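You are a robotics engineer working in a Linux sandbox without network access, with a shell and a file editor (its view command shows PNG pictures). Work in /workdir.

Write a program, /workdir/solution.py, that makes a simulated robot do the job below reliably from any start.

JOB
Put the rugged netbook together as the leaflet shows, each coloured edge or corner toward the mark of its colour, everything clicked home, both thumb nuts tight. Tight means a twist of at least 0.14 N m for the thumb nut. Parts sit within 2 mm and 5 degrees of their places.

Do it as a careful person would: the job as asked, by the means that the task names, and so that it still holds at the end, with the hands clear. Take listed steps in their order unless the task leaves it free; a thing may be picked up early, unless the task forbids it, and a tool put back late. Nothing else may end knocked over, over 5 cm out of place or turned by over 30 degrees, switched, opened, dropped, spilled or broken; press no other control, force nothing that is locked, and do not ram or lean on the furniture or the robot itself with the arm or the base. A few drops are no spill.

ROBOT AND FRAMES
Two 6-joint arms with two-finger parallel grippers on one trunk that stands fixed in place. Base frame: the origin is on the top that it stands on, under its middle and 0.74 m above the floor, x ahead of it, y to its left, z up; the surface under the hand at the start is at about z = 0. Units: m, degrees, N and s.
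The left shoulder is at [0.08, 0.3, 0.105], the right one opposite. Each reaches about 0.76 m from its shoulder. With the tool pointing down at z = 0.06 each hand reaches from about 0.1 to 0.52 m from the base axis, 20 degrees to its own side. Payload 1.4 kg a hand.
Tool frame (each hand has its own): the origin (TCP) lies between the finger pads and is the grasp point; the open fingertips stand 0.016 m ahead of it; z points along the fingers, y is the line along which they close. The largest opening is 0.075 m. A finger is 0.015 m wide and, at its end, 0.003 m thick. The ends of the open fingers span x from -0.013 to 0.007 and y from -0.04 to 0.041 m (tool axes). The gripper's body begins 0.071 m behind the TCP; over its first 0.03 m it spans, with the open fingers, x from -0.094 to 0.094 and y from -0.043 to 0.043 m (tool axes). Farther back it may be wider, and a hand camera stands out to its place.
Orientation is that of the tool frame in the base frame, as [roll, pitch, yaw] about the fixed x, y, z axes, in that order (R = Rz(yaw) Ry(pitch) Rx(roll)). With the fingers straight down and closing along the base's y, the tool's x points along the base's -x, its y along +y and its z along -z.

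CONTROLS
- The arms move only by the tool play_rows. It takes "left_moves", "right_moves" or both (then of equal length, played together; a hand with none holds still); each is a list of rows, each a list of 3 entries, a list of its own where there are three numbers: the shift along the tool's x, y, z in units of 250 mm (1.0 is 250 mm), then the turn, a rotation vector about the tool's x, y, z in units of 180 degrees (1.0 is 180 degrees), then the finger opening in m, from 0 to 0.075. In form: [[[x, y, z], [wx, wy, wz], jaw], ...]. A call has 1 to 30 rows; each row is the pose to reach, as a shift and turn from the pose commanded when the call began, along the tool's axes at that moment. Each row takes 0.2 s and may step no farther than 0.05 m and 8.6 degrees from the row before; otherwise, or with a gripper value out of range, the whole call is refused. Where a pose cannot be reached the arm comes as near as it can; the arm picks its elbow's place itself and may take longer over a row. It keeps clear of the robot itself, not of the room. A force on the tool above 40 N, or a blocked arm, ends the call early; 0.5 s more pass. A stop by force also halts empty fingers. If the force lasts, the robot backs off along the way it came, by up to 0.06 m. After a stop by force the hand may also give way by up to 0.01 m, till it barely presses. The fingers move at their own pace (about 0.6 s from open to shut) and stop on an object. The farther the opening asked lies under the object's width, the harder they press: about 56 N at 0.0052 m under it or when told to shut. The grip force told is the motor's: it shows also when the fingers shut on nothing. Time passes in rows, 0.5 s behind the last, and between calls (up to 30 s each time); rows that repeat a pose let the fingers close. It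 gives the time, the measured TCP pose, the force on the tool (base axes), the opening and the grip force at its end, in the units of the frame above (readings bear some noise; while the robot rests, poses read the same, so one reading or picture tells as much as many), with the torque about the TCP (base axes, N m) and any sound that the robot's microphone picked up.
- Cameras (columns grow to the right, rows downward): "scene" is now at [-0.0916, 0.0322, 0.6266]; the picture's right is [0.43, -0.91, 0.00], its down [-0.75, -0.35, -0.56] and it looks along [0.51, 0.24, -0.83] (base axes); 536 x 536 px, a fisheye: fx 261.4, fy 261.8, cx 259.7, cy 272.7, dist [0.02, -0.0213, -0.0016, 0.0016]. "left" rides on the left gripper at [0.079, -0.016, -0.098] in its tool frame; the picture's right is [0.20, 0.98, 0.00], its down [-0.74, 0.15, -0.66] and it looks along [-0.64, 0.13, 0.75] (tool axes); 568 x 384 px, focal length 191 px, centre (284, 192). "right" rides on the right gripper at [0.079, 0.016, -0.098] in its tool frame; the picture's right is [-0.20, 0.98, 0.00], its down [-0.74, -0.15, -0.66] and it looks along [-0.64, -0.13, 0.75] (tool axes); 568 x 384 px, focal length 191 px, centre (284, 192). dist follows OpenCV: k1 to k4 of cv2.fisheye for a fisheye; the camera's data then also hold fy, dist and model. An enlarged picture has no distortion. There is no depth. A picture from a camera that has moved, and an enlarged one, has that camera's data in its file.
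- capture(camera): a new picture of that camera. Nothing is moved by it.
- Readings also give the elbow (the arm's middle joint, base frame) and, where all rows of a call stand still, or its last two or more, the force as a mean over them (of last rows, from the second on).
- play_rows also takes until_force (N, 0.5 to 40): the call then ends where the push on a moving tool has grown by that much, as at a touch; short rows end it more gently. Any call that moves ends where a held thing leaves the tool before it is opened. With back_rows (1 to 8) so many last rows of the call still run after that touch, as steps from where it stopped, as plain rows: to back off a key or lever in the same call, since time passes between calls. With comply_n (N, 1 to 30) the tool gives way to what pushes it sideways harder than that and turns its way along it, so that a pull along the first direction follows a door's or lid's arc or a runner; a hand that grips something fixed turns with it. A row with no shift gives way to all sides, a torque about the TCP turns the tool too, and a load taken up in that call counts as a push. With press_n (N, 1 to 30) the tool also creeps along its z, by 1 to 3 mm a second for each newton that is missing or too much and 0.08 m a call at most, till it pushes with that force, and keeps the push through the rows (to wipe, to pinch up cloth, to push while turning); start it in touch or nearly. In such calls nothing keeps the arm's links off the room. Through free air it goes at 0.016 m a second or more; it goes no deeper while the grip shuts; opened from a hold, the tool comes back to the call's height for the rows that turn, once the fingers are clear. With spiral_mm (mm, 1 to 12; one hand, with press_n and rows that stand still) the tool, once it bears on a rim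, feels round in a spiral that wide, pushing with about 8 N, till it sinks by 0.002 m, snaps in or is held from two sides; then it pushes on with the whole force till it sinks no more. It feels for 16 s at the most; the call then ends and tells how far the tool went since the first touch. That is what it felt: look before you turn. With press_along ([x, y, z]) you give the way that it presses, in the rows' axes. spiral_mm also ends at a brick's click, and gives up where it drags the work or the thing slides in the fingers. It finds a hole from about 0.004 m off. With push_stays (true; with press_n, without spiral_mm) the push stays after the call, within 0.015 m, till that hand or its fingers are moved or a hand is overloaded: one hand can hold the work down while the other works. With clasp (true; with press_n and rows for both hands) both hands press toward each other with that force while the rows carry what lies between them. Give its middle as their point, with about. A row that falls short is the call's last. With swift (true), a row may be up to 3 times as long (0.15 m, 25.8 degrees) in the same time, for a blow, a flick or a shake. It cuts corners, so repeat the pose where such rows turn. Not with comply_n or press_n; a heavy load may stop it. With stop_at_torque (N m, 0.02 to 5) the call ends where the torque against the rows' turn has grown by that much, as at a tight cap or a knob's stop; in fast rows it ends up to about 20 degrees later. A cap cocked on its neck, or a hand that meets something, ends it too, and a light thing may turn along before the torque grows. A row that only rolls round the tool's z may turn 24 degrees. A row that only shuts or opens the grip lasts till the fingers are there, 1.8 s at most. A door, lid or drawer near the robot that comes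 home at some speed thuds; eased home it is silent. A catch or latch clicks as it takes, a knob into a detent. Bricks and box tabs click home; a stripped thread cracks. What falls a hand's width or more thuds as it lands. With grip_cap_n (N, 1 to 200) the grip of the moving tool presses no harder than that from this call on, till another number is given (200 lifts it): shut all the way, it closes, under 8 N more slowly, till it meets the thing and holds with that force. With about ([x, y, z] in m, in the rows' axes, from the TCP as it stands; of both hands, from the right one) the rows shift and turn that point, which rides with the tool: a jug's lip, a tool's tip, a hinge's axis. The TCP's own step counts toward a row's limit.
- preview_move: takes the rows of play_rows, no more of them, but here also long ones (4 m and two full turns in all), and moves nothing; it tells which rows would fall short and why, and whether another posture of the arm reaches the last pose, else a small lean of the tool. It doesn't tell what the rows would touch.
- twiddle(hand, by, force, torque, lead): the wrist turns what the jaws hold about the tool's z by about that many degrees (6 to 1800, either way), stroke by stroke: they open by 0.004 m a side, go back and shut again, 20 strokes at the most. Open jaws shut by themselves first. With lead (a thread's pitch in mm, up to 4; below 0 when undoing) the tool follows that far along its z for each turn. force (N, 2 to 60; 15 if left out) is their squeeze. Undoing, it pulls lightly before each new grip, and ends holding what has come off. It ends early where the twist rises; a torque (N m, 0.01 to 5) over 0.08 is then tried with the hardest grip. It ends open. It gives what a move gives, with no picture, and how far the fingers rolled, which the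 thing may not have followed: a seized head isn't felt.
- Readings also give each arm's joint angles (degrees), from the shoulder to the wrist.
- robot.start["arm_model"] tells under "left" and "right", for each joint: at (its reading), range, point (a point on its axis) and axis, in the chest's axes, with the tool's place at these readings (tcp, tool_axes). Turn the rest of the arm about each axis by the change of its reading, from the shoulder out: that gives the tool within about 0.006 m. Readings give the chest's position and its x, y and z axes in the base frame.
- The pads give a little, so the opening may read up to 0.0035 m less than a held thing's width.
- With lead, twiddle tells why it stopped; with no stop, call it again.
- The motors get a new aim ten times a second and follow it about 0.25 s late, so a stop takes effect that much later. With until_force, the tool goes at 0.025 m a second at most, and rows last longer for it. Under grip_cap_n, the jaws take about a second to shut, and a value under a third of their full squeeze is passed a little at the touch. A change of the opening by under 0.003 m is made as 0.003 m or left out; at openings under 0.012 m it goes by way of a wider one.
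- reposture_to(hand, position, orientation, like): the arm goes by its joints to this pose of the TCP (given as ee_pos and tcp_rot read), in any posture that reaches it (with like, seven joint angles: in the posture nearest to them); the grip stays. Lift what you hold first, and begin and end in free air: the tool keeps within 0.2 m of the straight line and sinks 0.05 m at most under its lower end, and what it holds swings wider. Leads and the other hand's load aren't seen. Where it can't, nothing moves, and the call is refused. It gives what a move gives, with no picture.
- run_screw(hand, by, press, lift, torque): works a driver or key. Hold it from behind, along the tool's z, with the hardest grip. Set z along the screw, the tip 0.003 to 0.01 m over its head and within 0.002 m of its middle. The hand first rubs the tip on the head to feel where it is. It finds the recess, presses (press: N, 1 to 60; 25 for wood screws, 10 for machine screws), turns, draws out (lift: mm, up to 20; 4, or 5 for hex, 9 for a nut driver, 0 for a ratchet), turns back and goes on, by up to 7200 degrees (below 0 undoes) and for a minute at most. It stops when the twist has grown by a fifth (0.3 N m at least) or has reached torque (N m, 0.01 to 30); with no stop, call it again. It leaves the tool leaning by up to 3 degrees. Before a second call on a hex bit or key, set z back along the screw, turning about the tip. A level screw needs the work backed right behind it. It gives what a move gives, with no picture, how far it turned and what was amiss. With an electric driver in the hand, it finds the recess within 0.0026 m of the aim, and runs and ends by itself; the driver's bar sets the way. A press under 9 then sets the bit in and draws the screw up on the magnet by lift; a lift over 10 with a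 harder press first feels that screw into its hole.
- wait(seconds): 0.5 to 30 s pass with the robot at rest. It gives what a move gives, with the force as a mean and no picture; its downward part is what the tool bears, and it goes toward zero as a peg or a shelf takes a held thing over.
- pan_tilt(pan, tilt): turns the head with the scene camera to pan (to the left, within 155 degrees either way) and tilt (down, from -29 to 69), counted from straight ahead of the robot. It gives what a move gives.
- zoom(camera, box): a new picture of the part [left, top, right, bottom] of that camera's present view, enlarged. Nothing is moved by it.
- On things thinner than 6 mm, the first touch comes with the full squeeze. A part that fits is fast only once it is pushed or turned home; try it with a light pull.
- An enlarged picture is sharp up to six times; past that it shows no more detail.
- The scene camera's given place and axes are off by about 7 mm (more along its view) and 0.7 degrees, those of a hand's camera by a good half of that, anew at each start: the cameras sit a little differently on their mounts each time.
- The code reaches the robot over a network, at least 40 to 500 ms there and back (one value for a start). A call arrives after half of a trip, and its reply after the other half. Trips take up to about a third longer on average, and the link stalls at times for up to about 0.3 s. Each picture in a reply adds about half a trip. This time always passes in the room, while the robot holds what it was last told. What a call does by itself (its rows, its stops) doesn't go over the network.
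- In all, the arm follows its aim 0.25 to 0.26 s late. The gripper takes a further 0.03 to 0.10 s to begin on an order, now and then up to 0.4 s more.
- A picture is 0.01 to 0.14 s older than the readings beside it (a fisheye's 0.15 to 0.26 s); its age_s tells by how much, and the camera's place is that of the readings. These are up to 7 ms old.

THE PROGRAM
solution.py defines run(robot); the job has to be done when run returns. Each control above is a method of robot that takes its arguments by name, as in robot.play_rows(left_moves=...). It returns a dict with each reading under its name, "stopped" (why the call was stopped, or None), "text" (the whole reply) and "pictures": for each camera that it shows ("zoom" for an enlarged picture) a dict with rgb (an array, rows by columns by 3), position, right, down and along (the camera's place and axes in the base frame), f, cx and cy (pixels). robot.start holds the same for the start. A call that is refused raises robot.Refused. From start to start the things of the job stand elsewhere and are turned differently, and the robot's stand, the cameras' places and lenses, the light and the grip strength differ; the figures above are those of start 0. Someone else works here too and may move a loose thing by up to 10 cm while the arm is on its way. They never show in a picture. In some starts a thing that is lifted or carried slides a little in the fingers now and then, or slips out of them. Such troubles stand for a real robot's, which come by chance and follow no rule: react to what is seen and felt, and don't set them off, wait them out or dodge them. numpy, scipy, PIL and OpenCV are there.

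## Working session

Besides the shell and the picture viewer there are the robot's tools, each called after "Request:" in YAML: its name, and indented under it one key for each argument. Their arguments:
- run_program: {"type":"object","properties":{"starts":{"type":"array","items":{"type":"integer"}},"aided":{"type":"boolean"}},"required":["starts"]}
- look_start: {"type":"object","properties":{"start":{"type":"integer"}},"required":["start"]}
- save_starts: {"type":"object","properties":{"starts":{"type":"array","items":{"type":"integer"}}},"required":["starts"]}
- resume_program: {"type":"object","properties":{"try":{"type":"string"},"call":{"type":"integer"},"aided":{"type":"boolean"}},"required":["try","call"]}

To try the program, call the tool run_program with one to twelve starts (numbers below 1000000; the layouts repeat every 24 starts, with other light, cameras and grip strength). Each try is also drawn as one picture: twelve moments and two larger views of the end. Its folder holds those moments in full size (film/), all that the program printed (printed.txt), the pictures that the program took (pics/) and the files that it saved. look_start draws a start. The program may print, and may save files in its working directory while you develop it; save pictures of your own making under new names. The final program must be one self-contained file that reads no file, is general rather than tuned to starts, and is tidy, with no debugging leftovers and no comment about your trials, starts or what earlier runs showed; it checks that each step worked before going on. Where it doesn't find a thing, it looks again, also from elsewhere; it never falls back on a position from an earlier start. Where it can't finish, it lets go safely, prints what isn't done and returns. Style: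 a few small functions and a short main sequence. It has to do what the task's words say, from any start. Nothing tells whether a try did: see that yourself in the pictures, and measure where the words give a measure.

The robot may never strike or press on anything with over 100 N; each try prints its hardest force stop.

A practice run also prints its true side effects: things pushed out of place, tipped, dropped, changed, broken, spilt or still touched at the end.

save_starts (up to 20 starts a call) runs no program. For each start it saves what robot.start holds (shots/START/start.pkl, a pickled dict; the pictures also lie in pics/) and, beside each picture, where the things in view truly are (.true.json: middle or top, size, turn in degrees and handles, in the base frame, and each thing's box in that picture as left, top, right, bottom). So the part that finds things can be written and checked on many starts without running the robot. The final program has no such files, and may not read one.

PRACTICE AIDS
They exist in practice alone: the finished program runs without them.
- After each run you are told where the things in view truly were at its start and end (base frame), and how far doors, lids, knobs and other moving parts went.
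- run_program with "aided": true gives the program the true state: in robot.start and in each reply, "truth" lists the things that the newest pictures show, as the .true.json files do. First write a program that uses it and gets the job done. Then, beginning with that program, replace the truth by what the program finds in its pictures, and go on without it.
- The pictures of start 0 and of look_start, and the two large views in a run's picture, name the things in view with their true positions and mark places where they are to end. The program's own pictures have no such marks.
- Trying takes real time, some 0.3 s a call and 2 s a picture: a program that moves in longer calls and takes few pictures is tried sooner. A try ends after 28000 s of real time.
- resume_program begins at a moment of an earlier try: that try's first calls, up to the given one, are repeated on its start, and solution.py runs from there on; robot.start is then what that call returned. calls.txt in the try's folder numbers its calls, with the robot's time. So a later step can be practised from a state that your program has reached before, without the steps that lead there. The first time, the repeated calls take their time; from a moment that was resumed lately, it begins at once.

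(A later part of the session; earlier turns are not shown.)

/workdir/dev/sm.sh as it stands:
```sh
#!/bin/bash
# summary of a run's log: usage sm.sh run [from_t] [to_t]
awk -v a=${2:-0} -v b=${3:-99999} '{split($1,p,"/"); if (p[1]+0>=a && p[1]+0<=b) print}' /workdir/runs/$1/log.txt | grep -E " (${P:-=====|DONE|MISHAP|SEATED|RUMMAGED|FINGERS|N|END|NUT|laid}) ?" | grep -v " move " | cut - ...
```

```bash
cd /workdir/dev; f() { echo "== $1"; P="=====|MISHAP|gripped|trim|locate|TRUE|laid|pic|register|regauge|search" W=130 ./sm.sh $1 $2 $3 | tail -${4:-12}; }; f 028_start17 740 800 15; f 028_start17 1068 1101 9; f 028_start12 3120 3141 8; f 028_start15 1077 1150 9; f 028_start17 2504 2545 8
```

```text
== 028_start17
755/1022 laid [ 0.5  -0.59 -0.16 -0.19 -0.13  0.03]
759/1027 ===== clip left 10.80 strain 5.11 6.21 lean 25.00
781/1052 search clip 0.03 0.89
781/1052 locate clip 1.00 [ 1.84  3.15  4.74 -0.12 -1.04 -0.07] [ 393.74 -121.35    5.21]
781 TRUE clip [ 402. -111.    2.] 61.0 tilt 0 [0.0, 0.003] mine [ 393.7 -121.4    5.2]
781/1052 pic 28 locate
790/1060 trim [ 0.    0.   -1.12] -2.03
792/1062 trim [ 0.01  0.12 -2.03] -2.13
794/1064 trim [-0.1   0.65 -2.13] -2.11
796/1066 trim [-0.13  0.65 -2.11] -2.11
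798/1067 trim [-0.33  0.55 -2.11] -2.01
799/1069 gripped [ 2.19 -0.29  1.72 -0.11  0.18 -0.21] 9.50 10.80 55.90
799/1069 MISHAP the fingers didn't close on the clip as they should
== 028_start17
1081 TRUE memory [ 245. -147.   14.] -92.0 tilt 0 [0.012, 0.016] mine [ 236.2 -154.6   19.3]
1081/1481 pic 48 locate
1092/1491 trim [0.   0.   3.47] -4.19
1093/1492 trim [-0.37  1.45 -4.19] -5.29
1095/1494 trim [-0.87  2.53 -5.29] -3.89
1097/1495 trim [-0.54  1.13 -3.89] -7.77
1099/1497 trim [-1.28  2.35 -7.77] -9.08
1100/1498 gripped [ 3.52 -4.58 12.68 -0.95 -0.29  0.19] 0.00 67.80 42.80
1100/1498 MISHAP the fingers didn't close on the memory as they should
== 028_start12
3129 TRUE foot [452. 527.   7.] -146.0 tilt 0 [0.0, 0.013] mine [464.3 514.5   0.2]
3129/5157 pic 146 locate
3132/5160 locate foot 1.00 [ 1.15 -0.45  0.43 -0.06 -0.21  0.  ] [463.83 515.63   0.66]
3132 TRUE foot [452. 527.   7.] -146.0 tilt 0 [0.0, 0.013] mine [463.8 515.6   0.7]
3132/5160 pic 147 locate
3139/5166 trim [0.   0.   1.49] -0.00
3140/5167 gripped [ 0.38 -0.87  5.22 -0.32  0.06  0.07] 13.60 18.00 58.10
3140/5167 MISHAP the fingers didn't close on the foot as they should
== 028_start15
1077/1573 ===== speaker right 56.00 strain 6.49 7.37 lean 30.00
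1127/1614 search speaker 0.03 0.94
1127/1615 locate speaker 0.74 [ 0.64  0.94 -6.8  -0.04 -0.01  0.07] [ 614.78 -226.43   -6.8 ]
1127 TRUE speaker [ 616. -229.    6.] 157.0 tilt 0 [0.0, 0.012] mine [ 614.8 -226.4   -6.8]
1127/1615 pic 61 locate
1131/1617 locate speaker 0.84 [-0.6   0.08 -0.84  0.75 -0.02  0.04] [ 614.27 -226.13   -7.64]
1131 TRUE speaker [ 616. -229.    6.] 157.0 tilt 0 [0.0, 0.012] mine [ 614.3 -226.1   -7.6]
1131/1617 pic 62 locate
1139/1624 gripped [-0.45 -0.17 -0.9  -0.16  0.05 -0.01] 55.00 56.00 55.80
== 028_start17
2521 TRUE battery [393. 521.  10.] -97.0 tilt 0 [0.0, 0.02] mine [386.3 517.2   0.3]
2521/3999 pic 104 locate
2531/4008 trim [ 0.    0.   -3.65] 2.22
2533/4010 trim [2.32 1.34 2.22] 2.02
2534/4011 trim [2.22 1.04 2.02] 1.43
2536/4013 trim [1.89 0.62 1.43] 0.64
2538/4015 gripped [ 1.61 -0.89 -0.55 -1.   -0.84 -0.01] 47.50 47.40 55.80
2544/4022 MISHAP the left arm was stopped: stopped in row 5 (left hand): the held thing left the tool; the commanded pose is now t
```

```bash
cd /workdir/dev; wc -l *.py | tail -60; cat arm.py
```

```text
    29 fing1.py
    23 fing2.py
    24 fing3.py
    27 fit_chassis.py
    26 fit_chassis2.py
    31 fit_chassis3.py
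    21 fit_chassis4.py
    21 fit_cover.py
    30 fit_parts.py
    34 fit_parts2.py
    28 fit_parts3.py
    39 gather1.py
    33 kin.py
   203 main.py
    18 mont.py
    21 moved.py
    30 off.py
   113 plan.py
    13 raw.py
    44 sfm.py
   105 shapes.py
    75 shapes_old.py
    20 stitch.py
   273 survey.py
    18 t_bat.py
    13 t_chain.py
    22 t_choose.py
    20 t_clip.py
    14 t_coin.py
    16 t_col.py
     4 t_ext.py
    16 t_fan.py
    14 t_far.py
    14 t_fing.py
    14 t_inlet.py
    13 t_mat.py
    22 t_meas.py
    13 t_mem.py
    18 t_mos.py
    14 t_net.py
    11 t_ov.py
    18 t_plan.py
     9 t_reg.py
    24 t_rum.py
    15 t_sink.py
    20 t_spk.py
    29 t_survey.py
    13 t_sw.py
    14 t_top.py
    16 t_trav.py
    23 t_why.py
    13 t_x.py
    63 tools.py
    17 truth.py
     5 tx.py
   371 vis.py
     5 whole.py
   455 work.py
   235 work_old.py
  4132 total
from shapes import *
from devlog import log, show, U


# ---------------------------------------------------------------- the arms
# An arm's six angles: heading, upper arm, forearm and wrist pitch, wrist lean, roll. The hand's frame lies between
# the ends of the fingertips, with z up along the fingers, y along their closing line and the camera toward -x.

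AXES = np.array([[0, 0, 1], [0, 1, 0], [0, 1, 0], [0, 1, 0], [1, 0, 0], [0, 0, 1]], float)
HAND_IN_TOOL = pose((1 * MM, 0, 16 * MM), np.diag([-1.0, 1, -1]))
STIFFNESS = np.array([80, 80, 80, 10, 10, 10])
PLAY = np.radians([0.32, 1.05, 0.9, 0.72, 0.86, 0.72])
WIDE, CRUISE, SHOULDER_TORQUE, WRIST_TORQUE = 0.075, 0.065, 11.2, 3.2
PARKED = np.radians([0, -40, 85, -135, 0, 0])
STRETCH, FOLD = np.radians([18, 130])

# Balls round the gripper, the camera, its stalk and its line of sight: x, y, z in the hand's frame and radius.
GRIPPER = MM * np.array([[44, 0, 115, 62], [20, 30, 85, 30], [20, -30, 85, 30], [74, 32, 102, 27], [74, -32, 102, 27],
                         [45, 0, 170, 45], [-79, 0, 114, 36], [-45, 0, 160, 25], [-26, 0, 38, 3], [-52, 0, 76, 3]])


class Mishap(Exception):
    """A step didn't work."""


def ball_gap(balls, obstacles):
    """The least gap between the balls and the obstacles, which are (shape, pose) pairs."""
    return min((shape.gaps(apply(inv(place), balls[:, :3])) - balls[:, 3]).min() for shape, place in obstacles)


class Chain:
    """The geometry of one arm."""

    def __init__(self, start, side):
        model, used = start['arm_model'][side], [0, 1, 3, 4, 5, 6]
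        points, axes = np.array(model['point'])[used] + start['chest position'], np.array(model['axis'])[used]
        hand = pose(np.add(model['tcp'], start['chest position']), np.array(model['tool_axes']).T) @ HAND_IN_TOOL
        wrist = points[5] + axes[5] * (axes[5] @ (points[4] - points[5]))
        lengths = np.linalg.norm(np.diff([*points[1:4], wrist], axis=0), axis=1)
        self.links = np.array([[*points[0, :2], points[1, 2]], [np.linalg.norm((points[1] - points[0])[:2]), 0, 0],
                               UP * lengths[0], UP * lengths[1], -UP * lengths[2], 0 * UP, -apply(inv(hand), wrist)])
        self.rest = self.angles(hand)
        signs = np.sign((self.jacobian(self.rest)[3:].T * axes).sum(1))
        ranges = np.array(model['range'])[used] - np.array(model['at'])[used, None]
        self.limits = np.sort(self.rest[:, None] + signs[:, None] * np.radians(ranges)).T

    def frames(self, angles):
        steps = [pose(link, turn(axis * angle)) for link, axis, angle in zip(self.links, AXES, angles)]
        return np.array(list(accumulate([*steps, pose(self.links[6])], np.matmul)))

    def hand(self, angles):
        return self.frames(angles)[-1]

    def jacobian(self, angles):
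        frames = self.frames(angles)
        axes = (frames[:6, :3, :3] @ AXES[:, :, None])[:, :, 0]
        return np.c_[np.cross(axes, frames[6, :3, 3] - frames[:6, :3, 3]), axes].T

    def angles(self, hand):
        """The angles for one hand pose or an array of them; NaN where the arm is too short."""
        x, y, z = np.moveaxis(hand[..., :3, 3] - hand[..., :3, :3] @ self.links[6] - self.links[0], -1, 0)
        heading = np.arctan2(y, x)
        cos, sin = np.cos(heading)[..., None], np.sin(heading)[..., None]
        ahead, aside = cos * hand[..., 0, :3] + sin * hand[..., 1, :3], cos * hand[..., 1, :3] - sin * hand[..., 0, :3]
        pitch = np.arctan2(ahead[..., 2], hand[..., 2, 2])
        upper, fore, drop = self.links[2:5, 2]
        out, high = np.hypot(x, y) - self.links[1, 0] - drop * np.sin(pitch), z - drop * np.cos(pitch)
        bend = (out ** 2 + high ** 2 - upper ** 2 - fore ** 2) / (2 * upper * fore)
        elbow = np.arccos(np.where(np.abs(bend) < 1, bend, np.nan))
        shoulder = np.arctan2(out, high) - np.arctan2(fore * np.sin(elbow), upper + fore * np.cos(elbow))
        return np.stack([heading, shoulder, elbow, pitch - shoulder - elbow, -np.arcsin(np.clip(aside[..., 2], -1, 1)),
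                         np.arctan2(aside[..., 0], aside[..., 1])], -1)

    def room(self, angles):
        """How many degrees the angles keep from their limits, from a straight elbow and from a folded one."""
        elbow = angles[..., 2:3]
        spare = np.concatenate([angles - self.limits[0], self.limits[1] - angles, elbow - STRETCH, FOLD - elbow], -1)
        return np.degrees(np.nan_to_num(spare.min(-1), nan=-1))


class Arm:
    """One arm with its camera. Poses are the hand's true ones; angles are those that the motors read."""

    def __init__(self, robot, side, furniture):
        self.robot, self.side, self.chain, self.furniture = robot, side, Chain(robot.start, side), furniture
        self.offsets, self.gains, self.drift = np.zeros(6), np.ones(6), np.eye(4)
        self.play, self.sag = PLAY.copy(), np.zeros(6)
        self.jaw, self.clicked, self.clarity = WIDE, False, 0
        self.held = self.hold = self.grasp = None
        self.base = flat(*self.chain.links[0, :2])
        self.inward = -np.sign(self.base[1, 3])
        self.ready = self.solve(self.base @ flat(0, 0, 0.1, 10 * self.inward) @ flat(0.28))
        self.read(robot.start)
        self.command = self.angles
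        self.mount = self.told_mount = inv(self.hand()) @ View(robot.start['pictures'][side]).told

    def listen(self, reply):
        heard = str(reply.get('heard'))
        self.clicked = 'snap' in heard or self.clicked and 'pop' not in heard

    def read(self, reply):
        self.reply, self.width = reply, reply[self.side + '_width']
        log('reply', reply)
        self.listen(reply)
        rotation = Rotation.from_euler('xyz', reply[self.side + '_tcp_rot'], degrees=True).as_matrix()
        self.angles = self.chain.angles(pose(reply[self.side + '_ee_pos'], rotation) @ HAND_IN_TOOL)

    def bent(self, angles):
        return self.chain.rest + self.offsets + self.gains * (angles - self.chain.rest)

    def hand(self, angles=None):
        return self.drift @ self.chain.hand(self.bent(self.angles if angles is None else angles))

    def solve(self, hand):
        return self.chain.rest + (self.chain.angles(inv(self.drift) @ hand) - self.chain.rest - self.offsets) / self.gains

    def balls(self, angles, loaded=True):
        """Balls that enclose the forearm, the wrist and the gripper, and points on the fingers' ends and the load."""
        *_, elbow, wrist, lean, _, hand = self.drift @ self.chain.frames(self.bent(angles))
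        links = np.r_[np.linspace(elbow[:3, 3], wrist[:3, 3], 5), [lean[:3, 3]]]
        points = [[0, self.jaw / 2, 0], [0, -self.jaw / 2, 0]]
        if self.held and loaded:
            points = np.r_[points, apply(inv(self.grasp), self.held.shape.edges[::10, :3])]
        return np.r_[np.c_[links, np.full(6, 0.05)], np.c_[apply(hand, GRIPPER[:, :3]), GRIPPER[:, 3]],
                     np.c_[apply(hand, points), np.zeros(len(points))]]

    def space(self, balls):
        """The least gap between these balls and the furniture or the robot itself."""
        return ball_gap(balls, [*self.furniture, (MAST_ROOM, np.eye(4))])

    def send(self, commands, rests=2, **options):
        """Plays the commanded angles as rows."""
        steps = [self.command]
        for command in commands:
            command = np.clip(command, *(self.chain.limits + [[0.01], [-0.01]]))
            gap = between(self.chain.hand(steps[-1]), self.chain.hand(command))
            count = int(max(np.linalg.norm(gap[:3]) / 0.042, np.linalg.norm(gap[3:]) / 0.13)) + 1
            steps += list(np.linspace(steps[-1], command, count + 1)[1:])
        steps = steps[1:] + steps[-1:] * rests
        for first in range(0, len(steps), 30):
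            origin = self.chain.hand(self.command) @ inv(HAND_IN_TOOL)
            moves = [between(origin, self.chain.hand(step) @ inv(HAND_IN_TOOL)) for step in steps[first:first + 30]]
            rows = [[(move[:3] / 0.25).tolist(), (move[3:] / np.pi).tolist(), float(self.jaw)] for move in moves]
            self.read(self.robot.play_rows(**{self.side + '_moves': rows}, **options))
            self.command = steps[first:first + 30][-1]
            trouble = self.reply['stopped'] or next((key for key in self.reply if 'out of reach' in key), None)
            if trouble:
                self.restart(self.reach(flat(z=0.01) @ self.hand()))
                raise Mishap(f'the {self.side} arm was stopped: {trouble}')

    def restart(self, angles):
        """Goes to these angles by an absolute command, since a stop of either arm leaves the last one unknown."""
        tool = self.chain.hand(angles) @ inv(HAND_IN_TOOL)
        turned = Rotation.from_matrix(tool[:3, :3]).as_euler('xyz', degrees=True)
        self.read(self.robot.reposture_to(hand=self.side, position=tool[:3, 3].tolist(), orientation=turned.tolist()))
        self.command = angles

    def friction(self, angles):
        """How far each joint trails its command; at the shoulder that grows with the arm's outreach."""
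        return self.play * [1, np.clip(-self.chain.jacobian(angles)[2, 1] / 0.33, 0.5, 1.5), 1, 1, 1, 1]

    def bear(self, angles, push=0):
        """Allows for the weight of the held part at this posture, and for a push that the hand is to give."""
        self.sag = (UP * (self.held.weight if self.held else 0) + push) @ self.chain.jacobian(angles)[:3] / STIFFNESS

    def follow(self, path, rests=3, ease=False):
        """Leads the joints through these angles, each commanded ahead by its friction; returns the ways they last went.

        With ease, the last row takes that lead off again.
        """
        at, commands, way = self.angles, [], np.zeros(6)
        for angles in path:
            moving, lead = np.abs(angles - at) > np.radians(0.1), self.friction(angles)
            turned = np.where(moving, np.sign(angles - at), way)
            if (turned != way).any() and len(path) > 1:
                commands.append(at + self.sag + turned * lead * 0.8)
            at, way = np.where(moving, angles, at), turned
            commands.append(at + self.sag + way * lead)
        before = self.angles  #D
        self.send(commands + commands[-1:] * (rests - ease) + [at + self.sag] * ease, 0)
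        log('move', self.side, int(ease), *[np.degrees(v).round(2).tolist() for v in (at, at - before, at - self.angles, way / 57.3, self.play, self.sag)])
        return way

    def adjust(self, path):
        """Makes a short move in free air, and learns from how far the joints miss its end."""
        moved = np.abs(path[-1] - self.angles) > 0.004
        way = self.follow(path, ease=True)
        miss = np.clip(path[-1] - self.angles, -0.02, 0.02) * moved
        small = np.clip(miss, -0.005, 0.005)
        self.play = np.clip(self.play + 0.15 * way * small + 0.02 * (PLAY - self.play), 0.6 * PLAY, 1.4 * PLAY)
        self.sag = np.clip(self.sag + 0.6 * miss - 0.45 * small, -0.025, 0.025)

    def reach(self, hand):
        """The angles for this pose or, where a joint can't follow, for its place with the least lean in or out."""
        across = np.cross(unit((hand[:3, 3] - self.base[:3, 3]) * [1, 1, 0]), UP)
        leans = sorted(range(-20, 70), key=abs)
        angles = self.solve(np.array([pose(hand[:3, 3], turn(across * np.radians(lean)) @ hand[:3, :3]) for lean in leans]))
        room = self.chain.room(angles * [1, 1, 1, 1, 1, 0])
        return angles[np.argmax(room > min(2, room.max() - 0.1))]

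    def polar(self, angles):
        """The hand's bearing from the arm's base, its distance and height, its turn from that bearing and its lean."""
        hand = inv(self.base) @ self.hand(angles)
        x, y, z = hand[:3, 3]
        yaw, pitch, roll = Rotation.from_matrix(hand[:3, :3]).as_euler('ZYX')
        twist = angles[5] + (yaw - np.arctan2(y, x) - angles[5] + np.pi) % (2 * np.pi) - np.pi
        return np.array([np.arctan2(y, x), np.hypot(x, y), z, twist, pitch, roll])

    def passing(self, polar):
        """The angles for a pose on the way, raised so far that the hand and its load clear all that lies about."""
        bearing, distance, height, twist, pitch, roll = polar
        hand = self.base @ flat(yaw=np.degrees(bearing)) @ pose(
            (distance, 0, height), Rotation.from_euler('ZYX', [twist, pitch, roll]).as_matrix())
        for _ in range(2):
            balls = self.balls(self.reach(hand))
            hand[2, 3] += max(CRUISE - (balls[:, 2] - 0.7 * balls[:, 3]).min(), 0)
        return self.reach(hand)

    def route(self, first, last):
        """A way between two postures that rises, swings over and comes down; and its gap to the furniture."""
        ends, best = [self.polar(first), self.polar(last)], (-np.inf, None)
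        for outmost, farthest, extra in ((0.05, 0.42, 0), (0.05, 0.33, 0), (-1.5, 0.33, 0), (0.05, 0.36, 0.05), (0.05, 0.27, 0.03)):
            stops = ends[:]
            if best[1] or np.abs((ends[1] - ends[0]) * [1, 3, 0, 0.5, 0.5, 0.5]).max() > 0.2:
                inner = np.sort(self.inward * np.array([outmost, 1.15]))
                stops[1:1] = [np.r_[np.clip(bearing, *inner), np.clip(distance, 0.27, farthest), CRUISE + extra, rest]
                              for bearing, distance, _, *rest in ends]
            way = [self.passing(polar) for a, b in zip(stops, stops[1:]) for polar in np.linspace(
                a, b, int(np.abs((b - a) * [1.4, 4, 0, 1, 1, 1]).max() / 0.12) + 2)[1:]]
            way = [self.passing(ends[0]), *way]
            gap = self.space(np.concatenate([self.balls(angles) for angles in way]))
            if gap > best[0] + 2 * MM:
                best = gap, [*self.straight(first, way[0]), *way[1:], *self.straight(way[-1], last)]
            if gap > 0.01:
                break
        return best

    def straight(self, first, last, step=0.018):
        """Angles along the straight line between two postures."""
        here, way = self.hand(first), between(self.hand(first), self.hand(last))
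        count = int(np.linalg.norm(way[:3]) / step) + 1
        return [self.reach(nudge(here, way * k / count)) for k in range(1, count)] + [last]

    def travel(self, angles):
        if self.hand()[2, 3] > 0.25:
            self.restart(self.ready)
        _, way = self.route(self.angles, angles)
        log('route', _ * 1e3, len(way))
        self.bear(angles)
        self.follow(way, ease=True)

    def park(self):
        """Folds the arm upward, out of the other arm's way and the scene camera's sight."""
        if self.hand()[2, 3] < 0.25:
            self.travel(self.ready)
            self.follow([PARKED], rests=0)

    def line(self, hand):
        """Angles for a slow move along a straight line to this pose."""
        return self.straight(self.angles, self.reach(hand), 0.006)

    def rise(self, height, rests=1):
        self.bear(self.angles)
        self.follow(self.line(flat(z=height) @ self.hand()), rests)

    def swung(self, angles, height):
        """The angles with the shoulder alone turned so far that the hand is at this height."""
        angles = angles.copy()
        for _ in range(3):
            angles[1] += (height - self.hand(angles)[2, 3]) / self.chain.jacobian(angles)[2, 1]
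        return angles

    def lower(self, height):
        """Brings the hand to this height by the shoulder alone, which leaves the other joints held by their friction."""
        count = int(abs(height - self.hand()[2, 3]) / 0.005) + 1
        self.follow(np.linspace(self.angles, self.swung(self.angles, height), count + 1)[1:])

    def trim(self, height):
        """Corrects the hand's height by elbow and wrist, as the shoulder moves in jumps when the arm is far out."""
        goal, urge = np.r_[self.hand()[:2, 3], height], 0.002
        for _ in range(5):
            miss, before = goal - self.hand()[:3, 3], self.angles[2]
            if abs(miss[2]) < 0.8 * MM:
                return
            elbow, wrist = np.linalg.lstsq(self.chain.jacobian(self.angles)[:3, 2:4], np.maximum(miss, -3 * MM), rcond=None)[0]
            self.follow([self.angles + [0, 0, elbow + np.sign(elbow) * urge, wrist, 0, 0]], ease=True)
            urge += 0.003 * (abs(self.angles[2] - before) < 0.3 * abs(elbow))
            log('trim', miss * 1e3, (height - self.hand()[2, 3]) * 1e3)

    def strength(self, angles):
        """How hard the hand can press down in this posture before the shoulder or the wrist gives too far."""
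        levers = self.chain.jacobian(angles)[2]
        return min(SHOULDER_TORQUE / abs(levers[1]), WRIST_TORQUE / np.linalg.norm(levers[3:5]))

    def press(self, *forces):
        """Loads the joints so that the resting hand presses straight down, with each force in turn till a click."""
        last = 0
        for force in np.unique(np.minimum(forces, self.strength(self.angles))):
            resting = self.angles + self.sag + self.friction(self.angles) * [0, 1, 0, 0, 0, 0]
            load = -self.chain.jacobian(self.angles)[2] / STIFFNESS
            self.send([resting + load * step for step in np.linspace(last, force, int((force - last) / 5) + 2)[1:]])
            log('pressed', force, self.reply.get(self.side + '_mean force'), self.clicked, self.hand()[:3, 3] * 1e3)
            last = force
            if self.clicked:
                break
        self.send(np.linspace(self.command, self.angles + self.sag, int(last / 12) + 2)[1:], rests=1)

    def grip(self, opening, **options):
        """Moves the fingers, with the strain taken off the joints."""
        self.jaw = min(opening, WIDE)
        self.send([self.angles + self.sag], **options)

    def look(self, points=None, margin=0.0):
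        """A picture by the hand's camera, enlarged till it just holds the points with a margin round them."""
        lens = self.robot.start['pictures'][self.side]
        centre = half = middle = np.array([lens['cx'], lens['cy']])
        if points is not None:
            seen = apply(inv(self.hand() @ self.mount), points)
            corners = np.concatenate([(seen[:, :2] + k * margin) / np.maximum(seen[:, 2:], 0.02) for k in (1, -1)])
            corners = np.clip(centre + lens['f'] * corners, 0, 2 * centre)
            half = centre * np.clip((np.ptp(corners, axis=0) / (2 * centre)).max(), 0.2, 1)
            middle = np.clip((corners.min(0) + corners.max(0)) / 2, half, 2 * centre - half)
        if half[0] < 0.95 * centre[0]:
            reply = self.robot.zoom(camera=self.side, box=[*(middle - half).tolist(), *(middle + half).tolist()])
        else:
            reply = self.robot.capture(camera=self.side)
        self.listen(reply)
        log('truth', reply)
        view = View(*reply['pictures'].values())
        self.angles = self.chain.angles(view.told @ inv(self.told_mount))
        view.place, view.blind = self.hand() @ self.mount, [(fingers(self.width), inv(self.mount))]
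        return view
```

```bash
cd /workdir/dev; cat plan.py
```

```text
from arm import *


# ---------------------------------------------------------------- what goes where, and how it can be held

Kind = namedtuple('Kind', 'turns lever perch weight proud grips')
Seat = namedtuple('Seat', 'kind place entry')
Hold = namedtuple('Hold', 'strain arm number hand grasp width slack')

# For each kind of part: how many turns leave it looking the same; how far out its guides lie and how high it is laid
# out (mm); its weight (N); how far above its seat it rests on its catch, if it has one (mm); and its grips as the place
# of the fingertips, the turn of the closing line from the part's y, and the width.
KINDS = {
    'fan': Kind(2, 30, 0, 0, 0, [(0, 0, 2.5, 0, 50), (0, 0, 2.5, 90, 50)]),
    'processor': Kind(1, 18, 12, 0, 0, [(0, 0, -1, 0, 35), (0, 0, -1, 90, 35)]),
    'heat sink': Kind(1, 28, 3, 1, 0, [(-6, 0, 0, 0, 40.2), (10, 0, 0, 0, 40.2), (0, -8, 0, 90, 60.4)]),
    'clip': Kind(2, 28, 12, 0, 2, [(0, 0, -0.5, 90, 65.8), (0, 0, 0, 0, 10.8)]),
    'coin cell': Kind(24, 0, 12, 0, 1.5, [(0, 0, -1, 0, 20)]),
    'wireless card': Kind(1, 15, 12, 0, 2, [(0, 0, -1.2, 0, 26.9), (0, 0, -1.2, 90, 30)]),
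    'memory': Kind(1, 34, 12, 0, 1.2, [(0, 0, -0.2, 0, 29.9), (0, 0, -0.2, 90, 67.8)]),
    'speaker': Kind(2, 24, 0, 0, 0, [(0, 0, 3.5, 0, 15.8), (0, 0, 3.5, 90, 56)]),
    'inlet': Kind(1, 8, 0, 0, 0, [(0, -3, 7.5, 90, 13.6)]),
    'disk': Kind(1, 39, 0, 0.5, 0, [(0, 0, 2, 90, 54)]),
    'cover': Kind(1, 70, 0, 1.2, 0, [(0, 0, 4, 0, 13)]),
    'nut': Kind(24, 0, 0, 0, 4, [(0, 0, 2.5, 0, 19.6)]),
    'battery': Kind(1, 70, 0, 3, 5, [(0, 0, 16, 0, 47.4)]),
    'foot': Kind(24, 0, 0, 0, 0.5, [(0, 0, 3.5, 0, 18)]),
    'fingertips': Kind(1, 0, 0, 0, 0, [(0, 0, 0, 0, 0)]),
}
MAKESHIFTS = {'heat sink': [(-48, 12.1, 1.5, 0, 7.5), (-96.3, -27, 0, 90, 12.9)], 'inlet': [(0, 0, 4, 0, 15.7)]}
SKEWS = (0, -12, 12, -24, 24)

# The leaflet's order: the kind, its place in the netbook (mm and degrees) and the height at which its guides begin.
SEATS = [Seat(kind, flat(x * MM, y * MM, z * MM, yaw), entry * MM) for kind, x, y, z, yaw, entry in [
    ('fan', -77.9, 19.5, 0, 0, 7), ('processor', -16.05, 45.5, 2, 0, 4.7), ('heat sink', -16.05, 45.5, 5, 0, 14.4),
    ('clip', -16.05, 45.5, 10.5, 30.26, 14.4), ('coin cell', 33, 38.5, 2.45, 0, 6.2),
    ('wireless card', -80.1, -26.5, 2, 0, 4.7), ('memory', -4.05, -1.5, 2, 0, 4.7), ('memory', -4.05, -45.5, 2, 0, 4.7),
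    ('speaker', -78, -55.5, 0, 0, 8), ('speaker', 78, -55.5, 0, 0, 8), ('inlet', 92, 65.5, 0, 0, 4.7),
    ('disk', 80, 9.5, 0, 0, 4.7), ('cover', 0, 0, 15, 0, 25), *[('nut', x, y, 17, 0, 25) for x, y in STUDS],
    ('battery', 0, 108, -3, 0, 14.8), *[('foot', x, y, RIM, 0, 18.4) for x, y in PEGS]]]


@lru_cache(None)
def grasps(kind):
    """Hand poses in the part's frame, each with its width, lean and skew and whether it is a makeshift.

    Each grip is taken from both sides and leans about the closing line. Makeshifts only serve to fetch a part nearer.
    """
    grips, turns = KINDS[kind].grips, KINDS[kind].turns
    return [(flat(x * MM, y * MM, z * MM, yaw + side + skew) @ pose(rotation=turn([0, np.radians(lean), 0]))
             @ flat(-np.clip(lean / 25, -1, 1) * 5 * MM), width * MM, lean, np.radians(abs(skew)), skew or k >= len(grips))
            for k, (x, y, z, yaw, width) in enumerate(grips + MAKESHIFTS.get(kind, []))
            for side, lean, skew in product((0, 180), range(-45, 46, 5), SKEWS if turns < 3 and width < 55 else [0])]


def finger_gap(hand, opening, things):
    """The least gap between the fingers and the things, which are (shape, pose) pairs."""
    own, gaps = fingers(round(min(opening, WIDE), 3)), [0.01]
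    points = np.r_[own.edges[own.edges[:, 2] < 0.03][::2, :3], own.corners]
    for shape, place in things:
        relative = inv(place) @ hand
        if np.linalg.norm(relative[:2, 3]) < 0.08 + np.linalg.norm(shape.corners, axis=1).max():
            gaps += [shape.gaps(apply(relative, points)).min(), own.gaps(apply(inv(relative), shape.corners)).min()]
    return min(gaps)


def widest(hand, width, things):
    """An opening of the fingers that shares the free space between the part and the things round it."""
    gap = finger_gap(hand, width + 3 * MM, things)
    return next((width + spare for spare in np.array([18, 13, 9, 6]) * MM
                 if finger_gap(hand, width + spare, things) > min(spare / 4, gap - 0.1 * MM)), width + 4 * MM)


def holds(arms, kind, place, things, spare, lift=0.0, among=None, awkward=False):
    """The easiest way for each arm and grasp to hold a part at this place, with the jaws opened by spare.

    In the netbook, where the fingers may have to stay higher, lift tells by how much. Awkward holds may be makeshifts and
    may use up the margin that is otherwise kept round the furniture.
    """
    found, turns, leeway = {}, KINDS[kind].turns, 0.022 * awkward
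    places = np.array([place @ flat(yaw=360 * k / turns) for k in range(turns)])
    for arm, (number, (grasp, width, lean, skew, makeshift)) in product(arms, enumerate(grasps(kind))):
        if (arm.side, number) not in among if among is not None else makeshift and not awkward:
            continue
        hands, slack = places @ grasp, width / np.cos(skew) - width + 0.016 * np.tan(skew)
        angles = arm.solve(hands)
        room = np.minimum(arm.chain.room(angles), arm.chain.room(arm.solve(flat(z=0.02) @ hands)) + 2)
        leaning = (lean / 15) ** 2 * (1 + KINDS[kind].weight * (lift > 0))
        strains = 6 / np.maximum(room, 1) + leaning + np.maximum(0.8 - angles[:, 2], 0) * 4 + 8 * skew
        for k in sorted(np.flatnonzero(room > 3), key=strains.__getitem__):
            balls = arm.balls(angles[k], loaded=False)[:-2]
            clearance = (balls[:, 2] - balls[:, 3]).min()
            space = min(arm.space(balls), clearance) if clearance > 0 else -1
            gap = finger_gap(flat(z=lift) @ hands[k], width + slack + spare, things) if space > -leeway else 0
            if gap > 0.2 * MM and ball_gap(balls[balls[:, 3] > 0.01], things) > -5 * MM:
                crowding = 12 * MM / (gap + 2 * MM) + (0.01 / (space + 0.004) if space > 0 else 2.5 - 2 * space / MM)
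                found[arm.side, number] = Hold(strains[k] + crowding, arm, number, hands[k], grasp, width, slack)
                break
    return found


@lru_cache(None)
def reachable(arm, *angles):
    """Whether there is a way to this posture that is hardly tighter than the posture itself."""
    angles = np.array(angles)
    return arm.route(arm.ready, angles)[0] > 1.3 * min(arm.space(arm.balls(angles, loaded=False)), 0) - 2 * MM


def easiest(starts, ends):
    """The easiest pair of holds that share arm and grasp, with their strain first; or None."""
    pairs = [(starts[key].strain + ends[key].strain, starts[key], ends[key]) for key in starts if key in ends]
    return next(((strain, start, end) for strain, start, end in sorted(pairs, key=lambda pair: pair[0])
                 if reachable(start.arm, *start.arm.solve(start.hand))), None)
```

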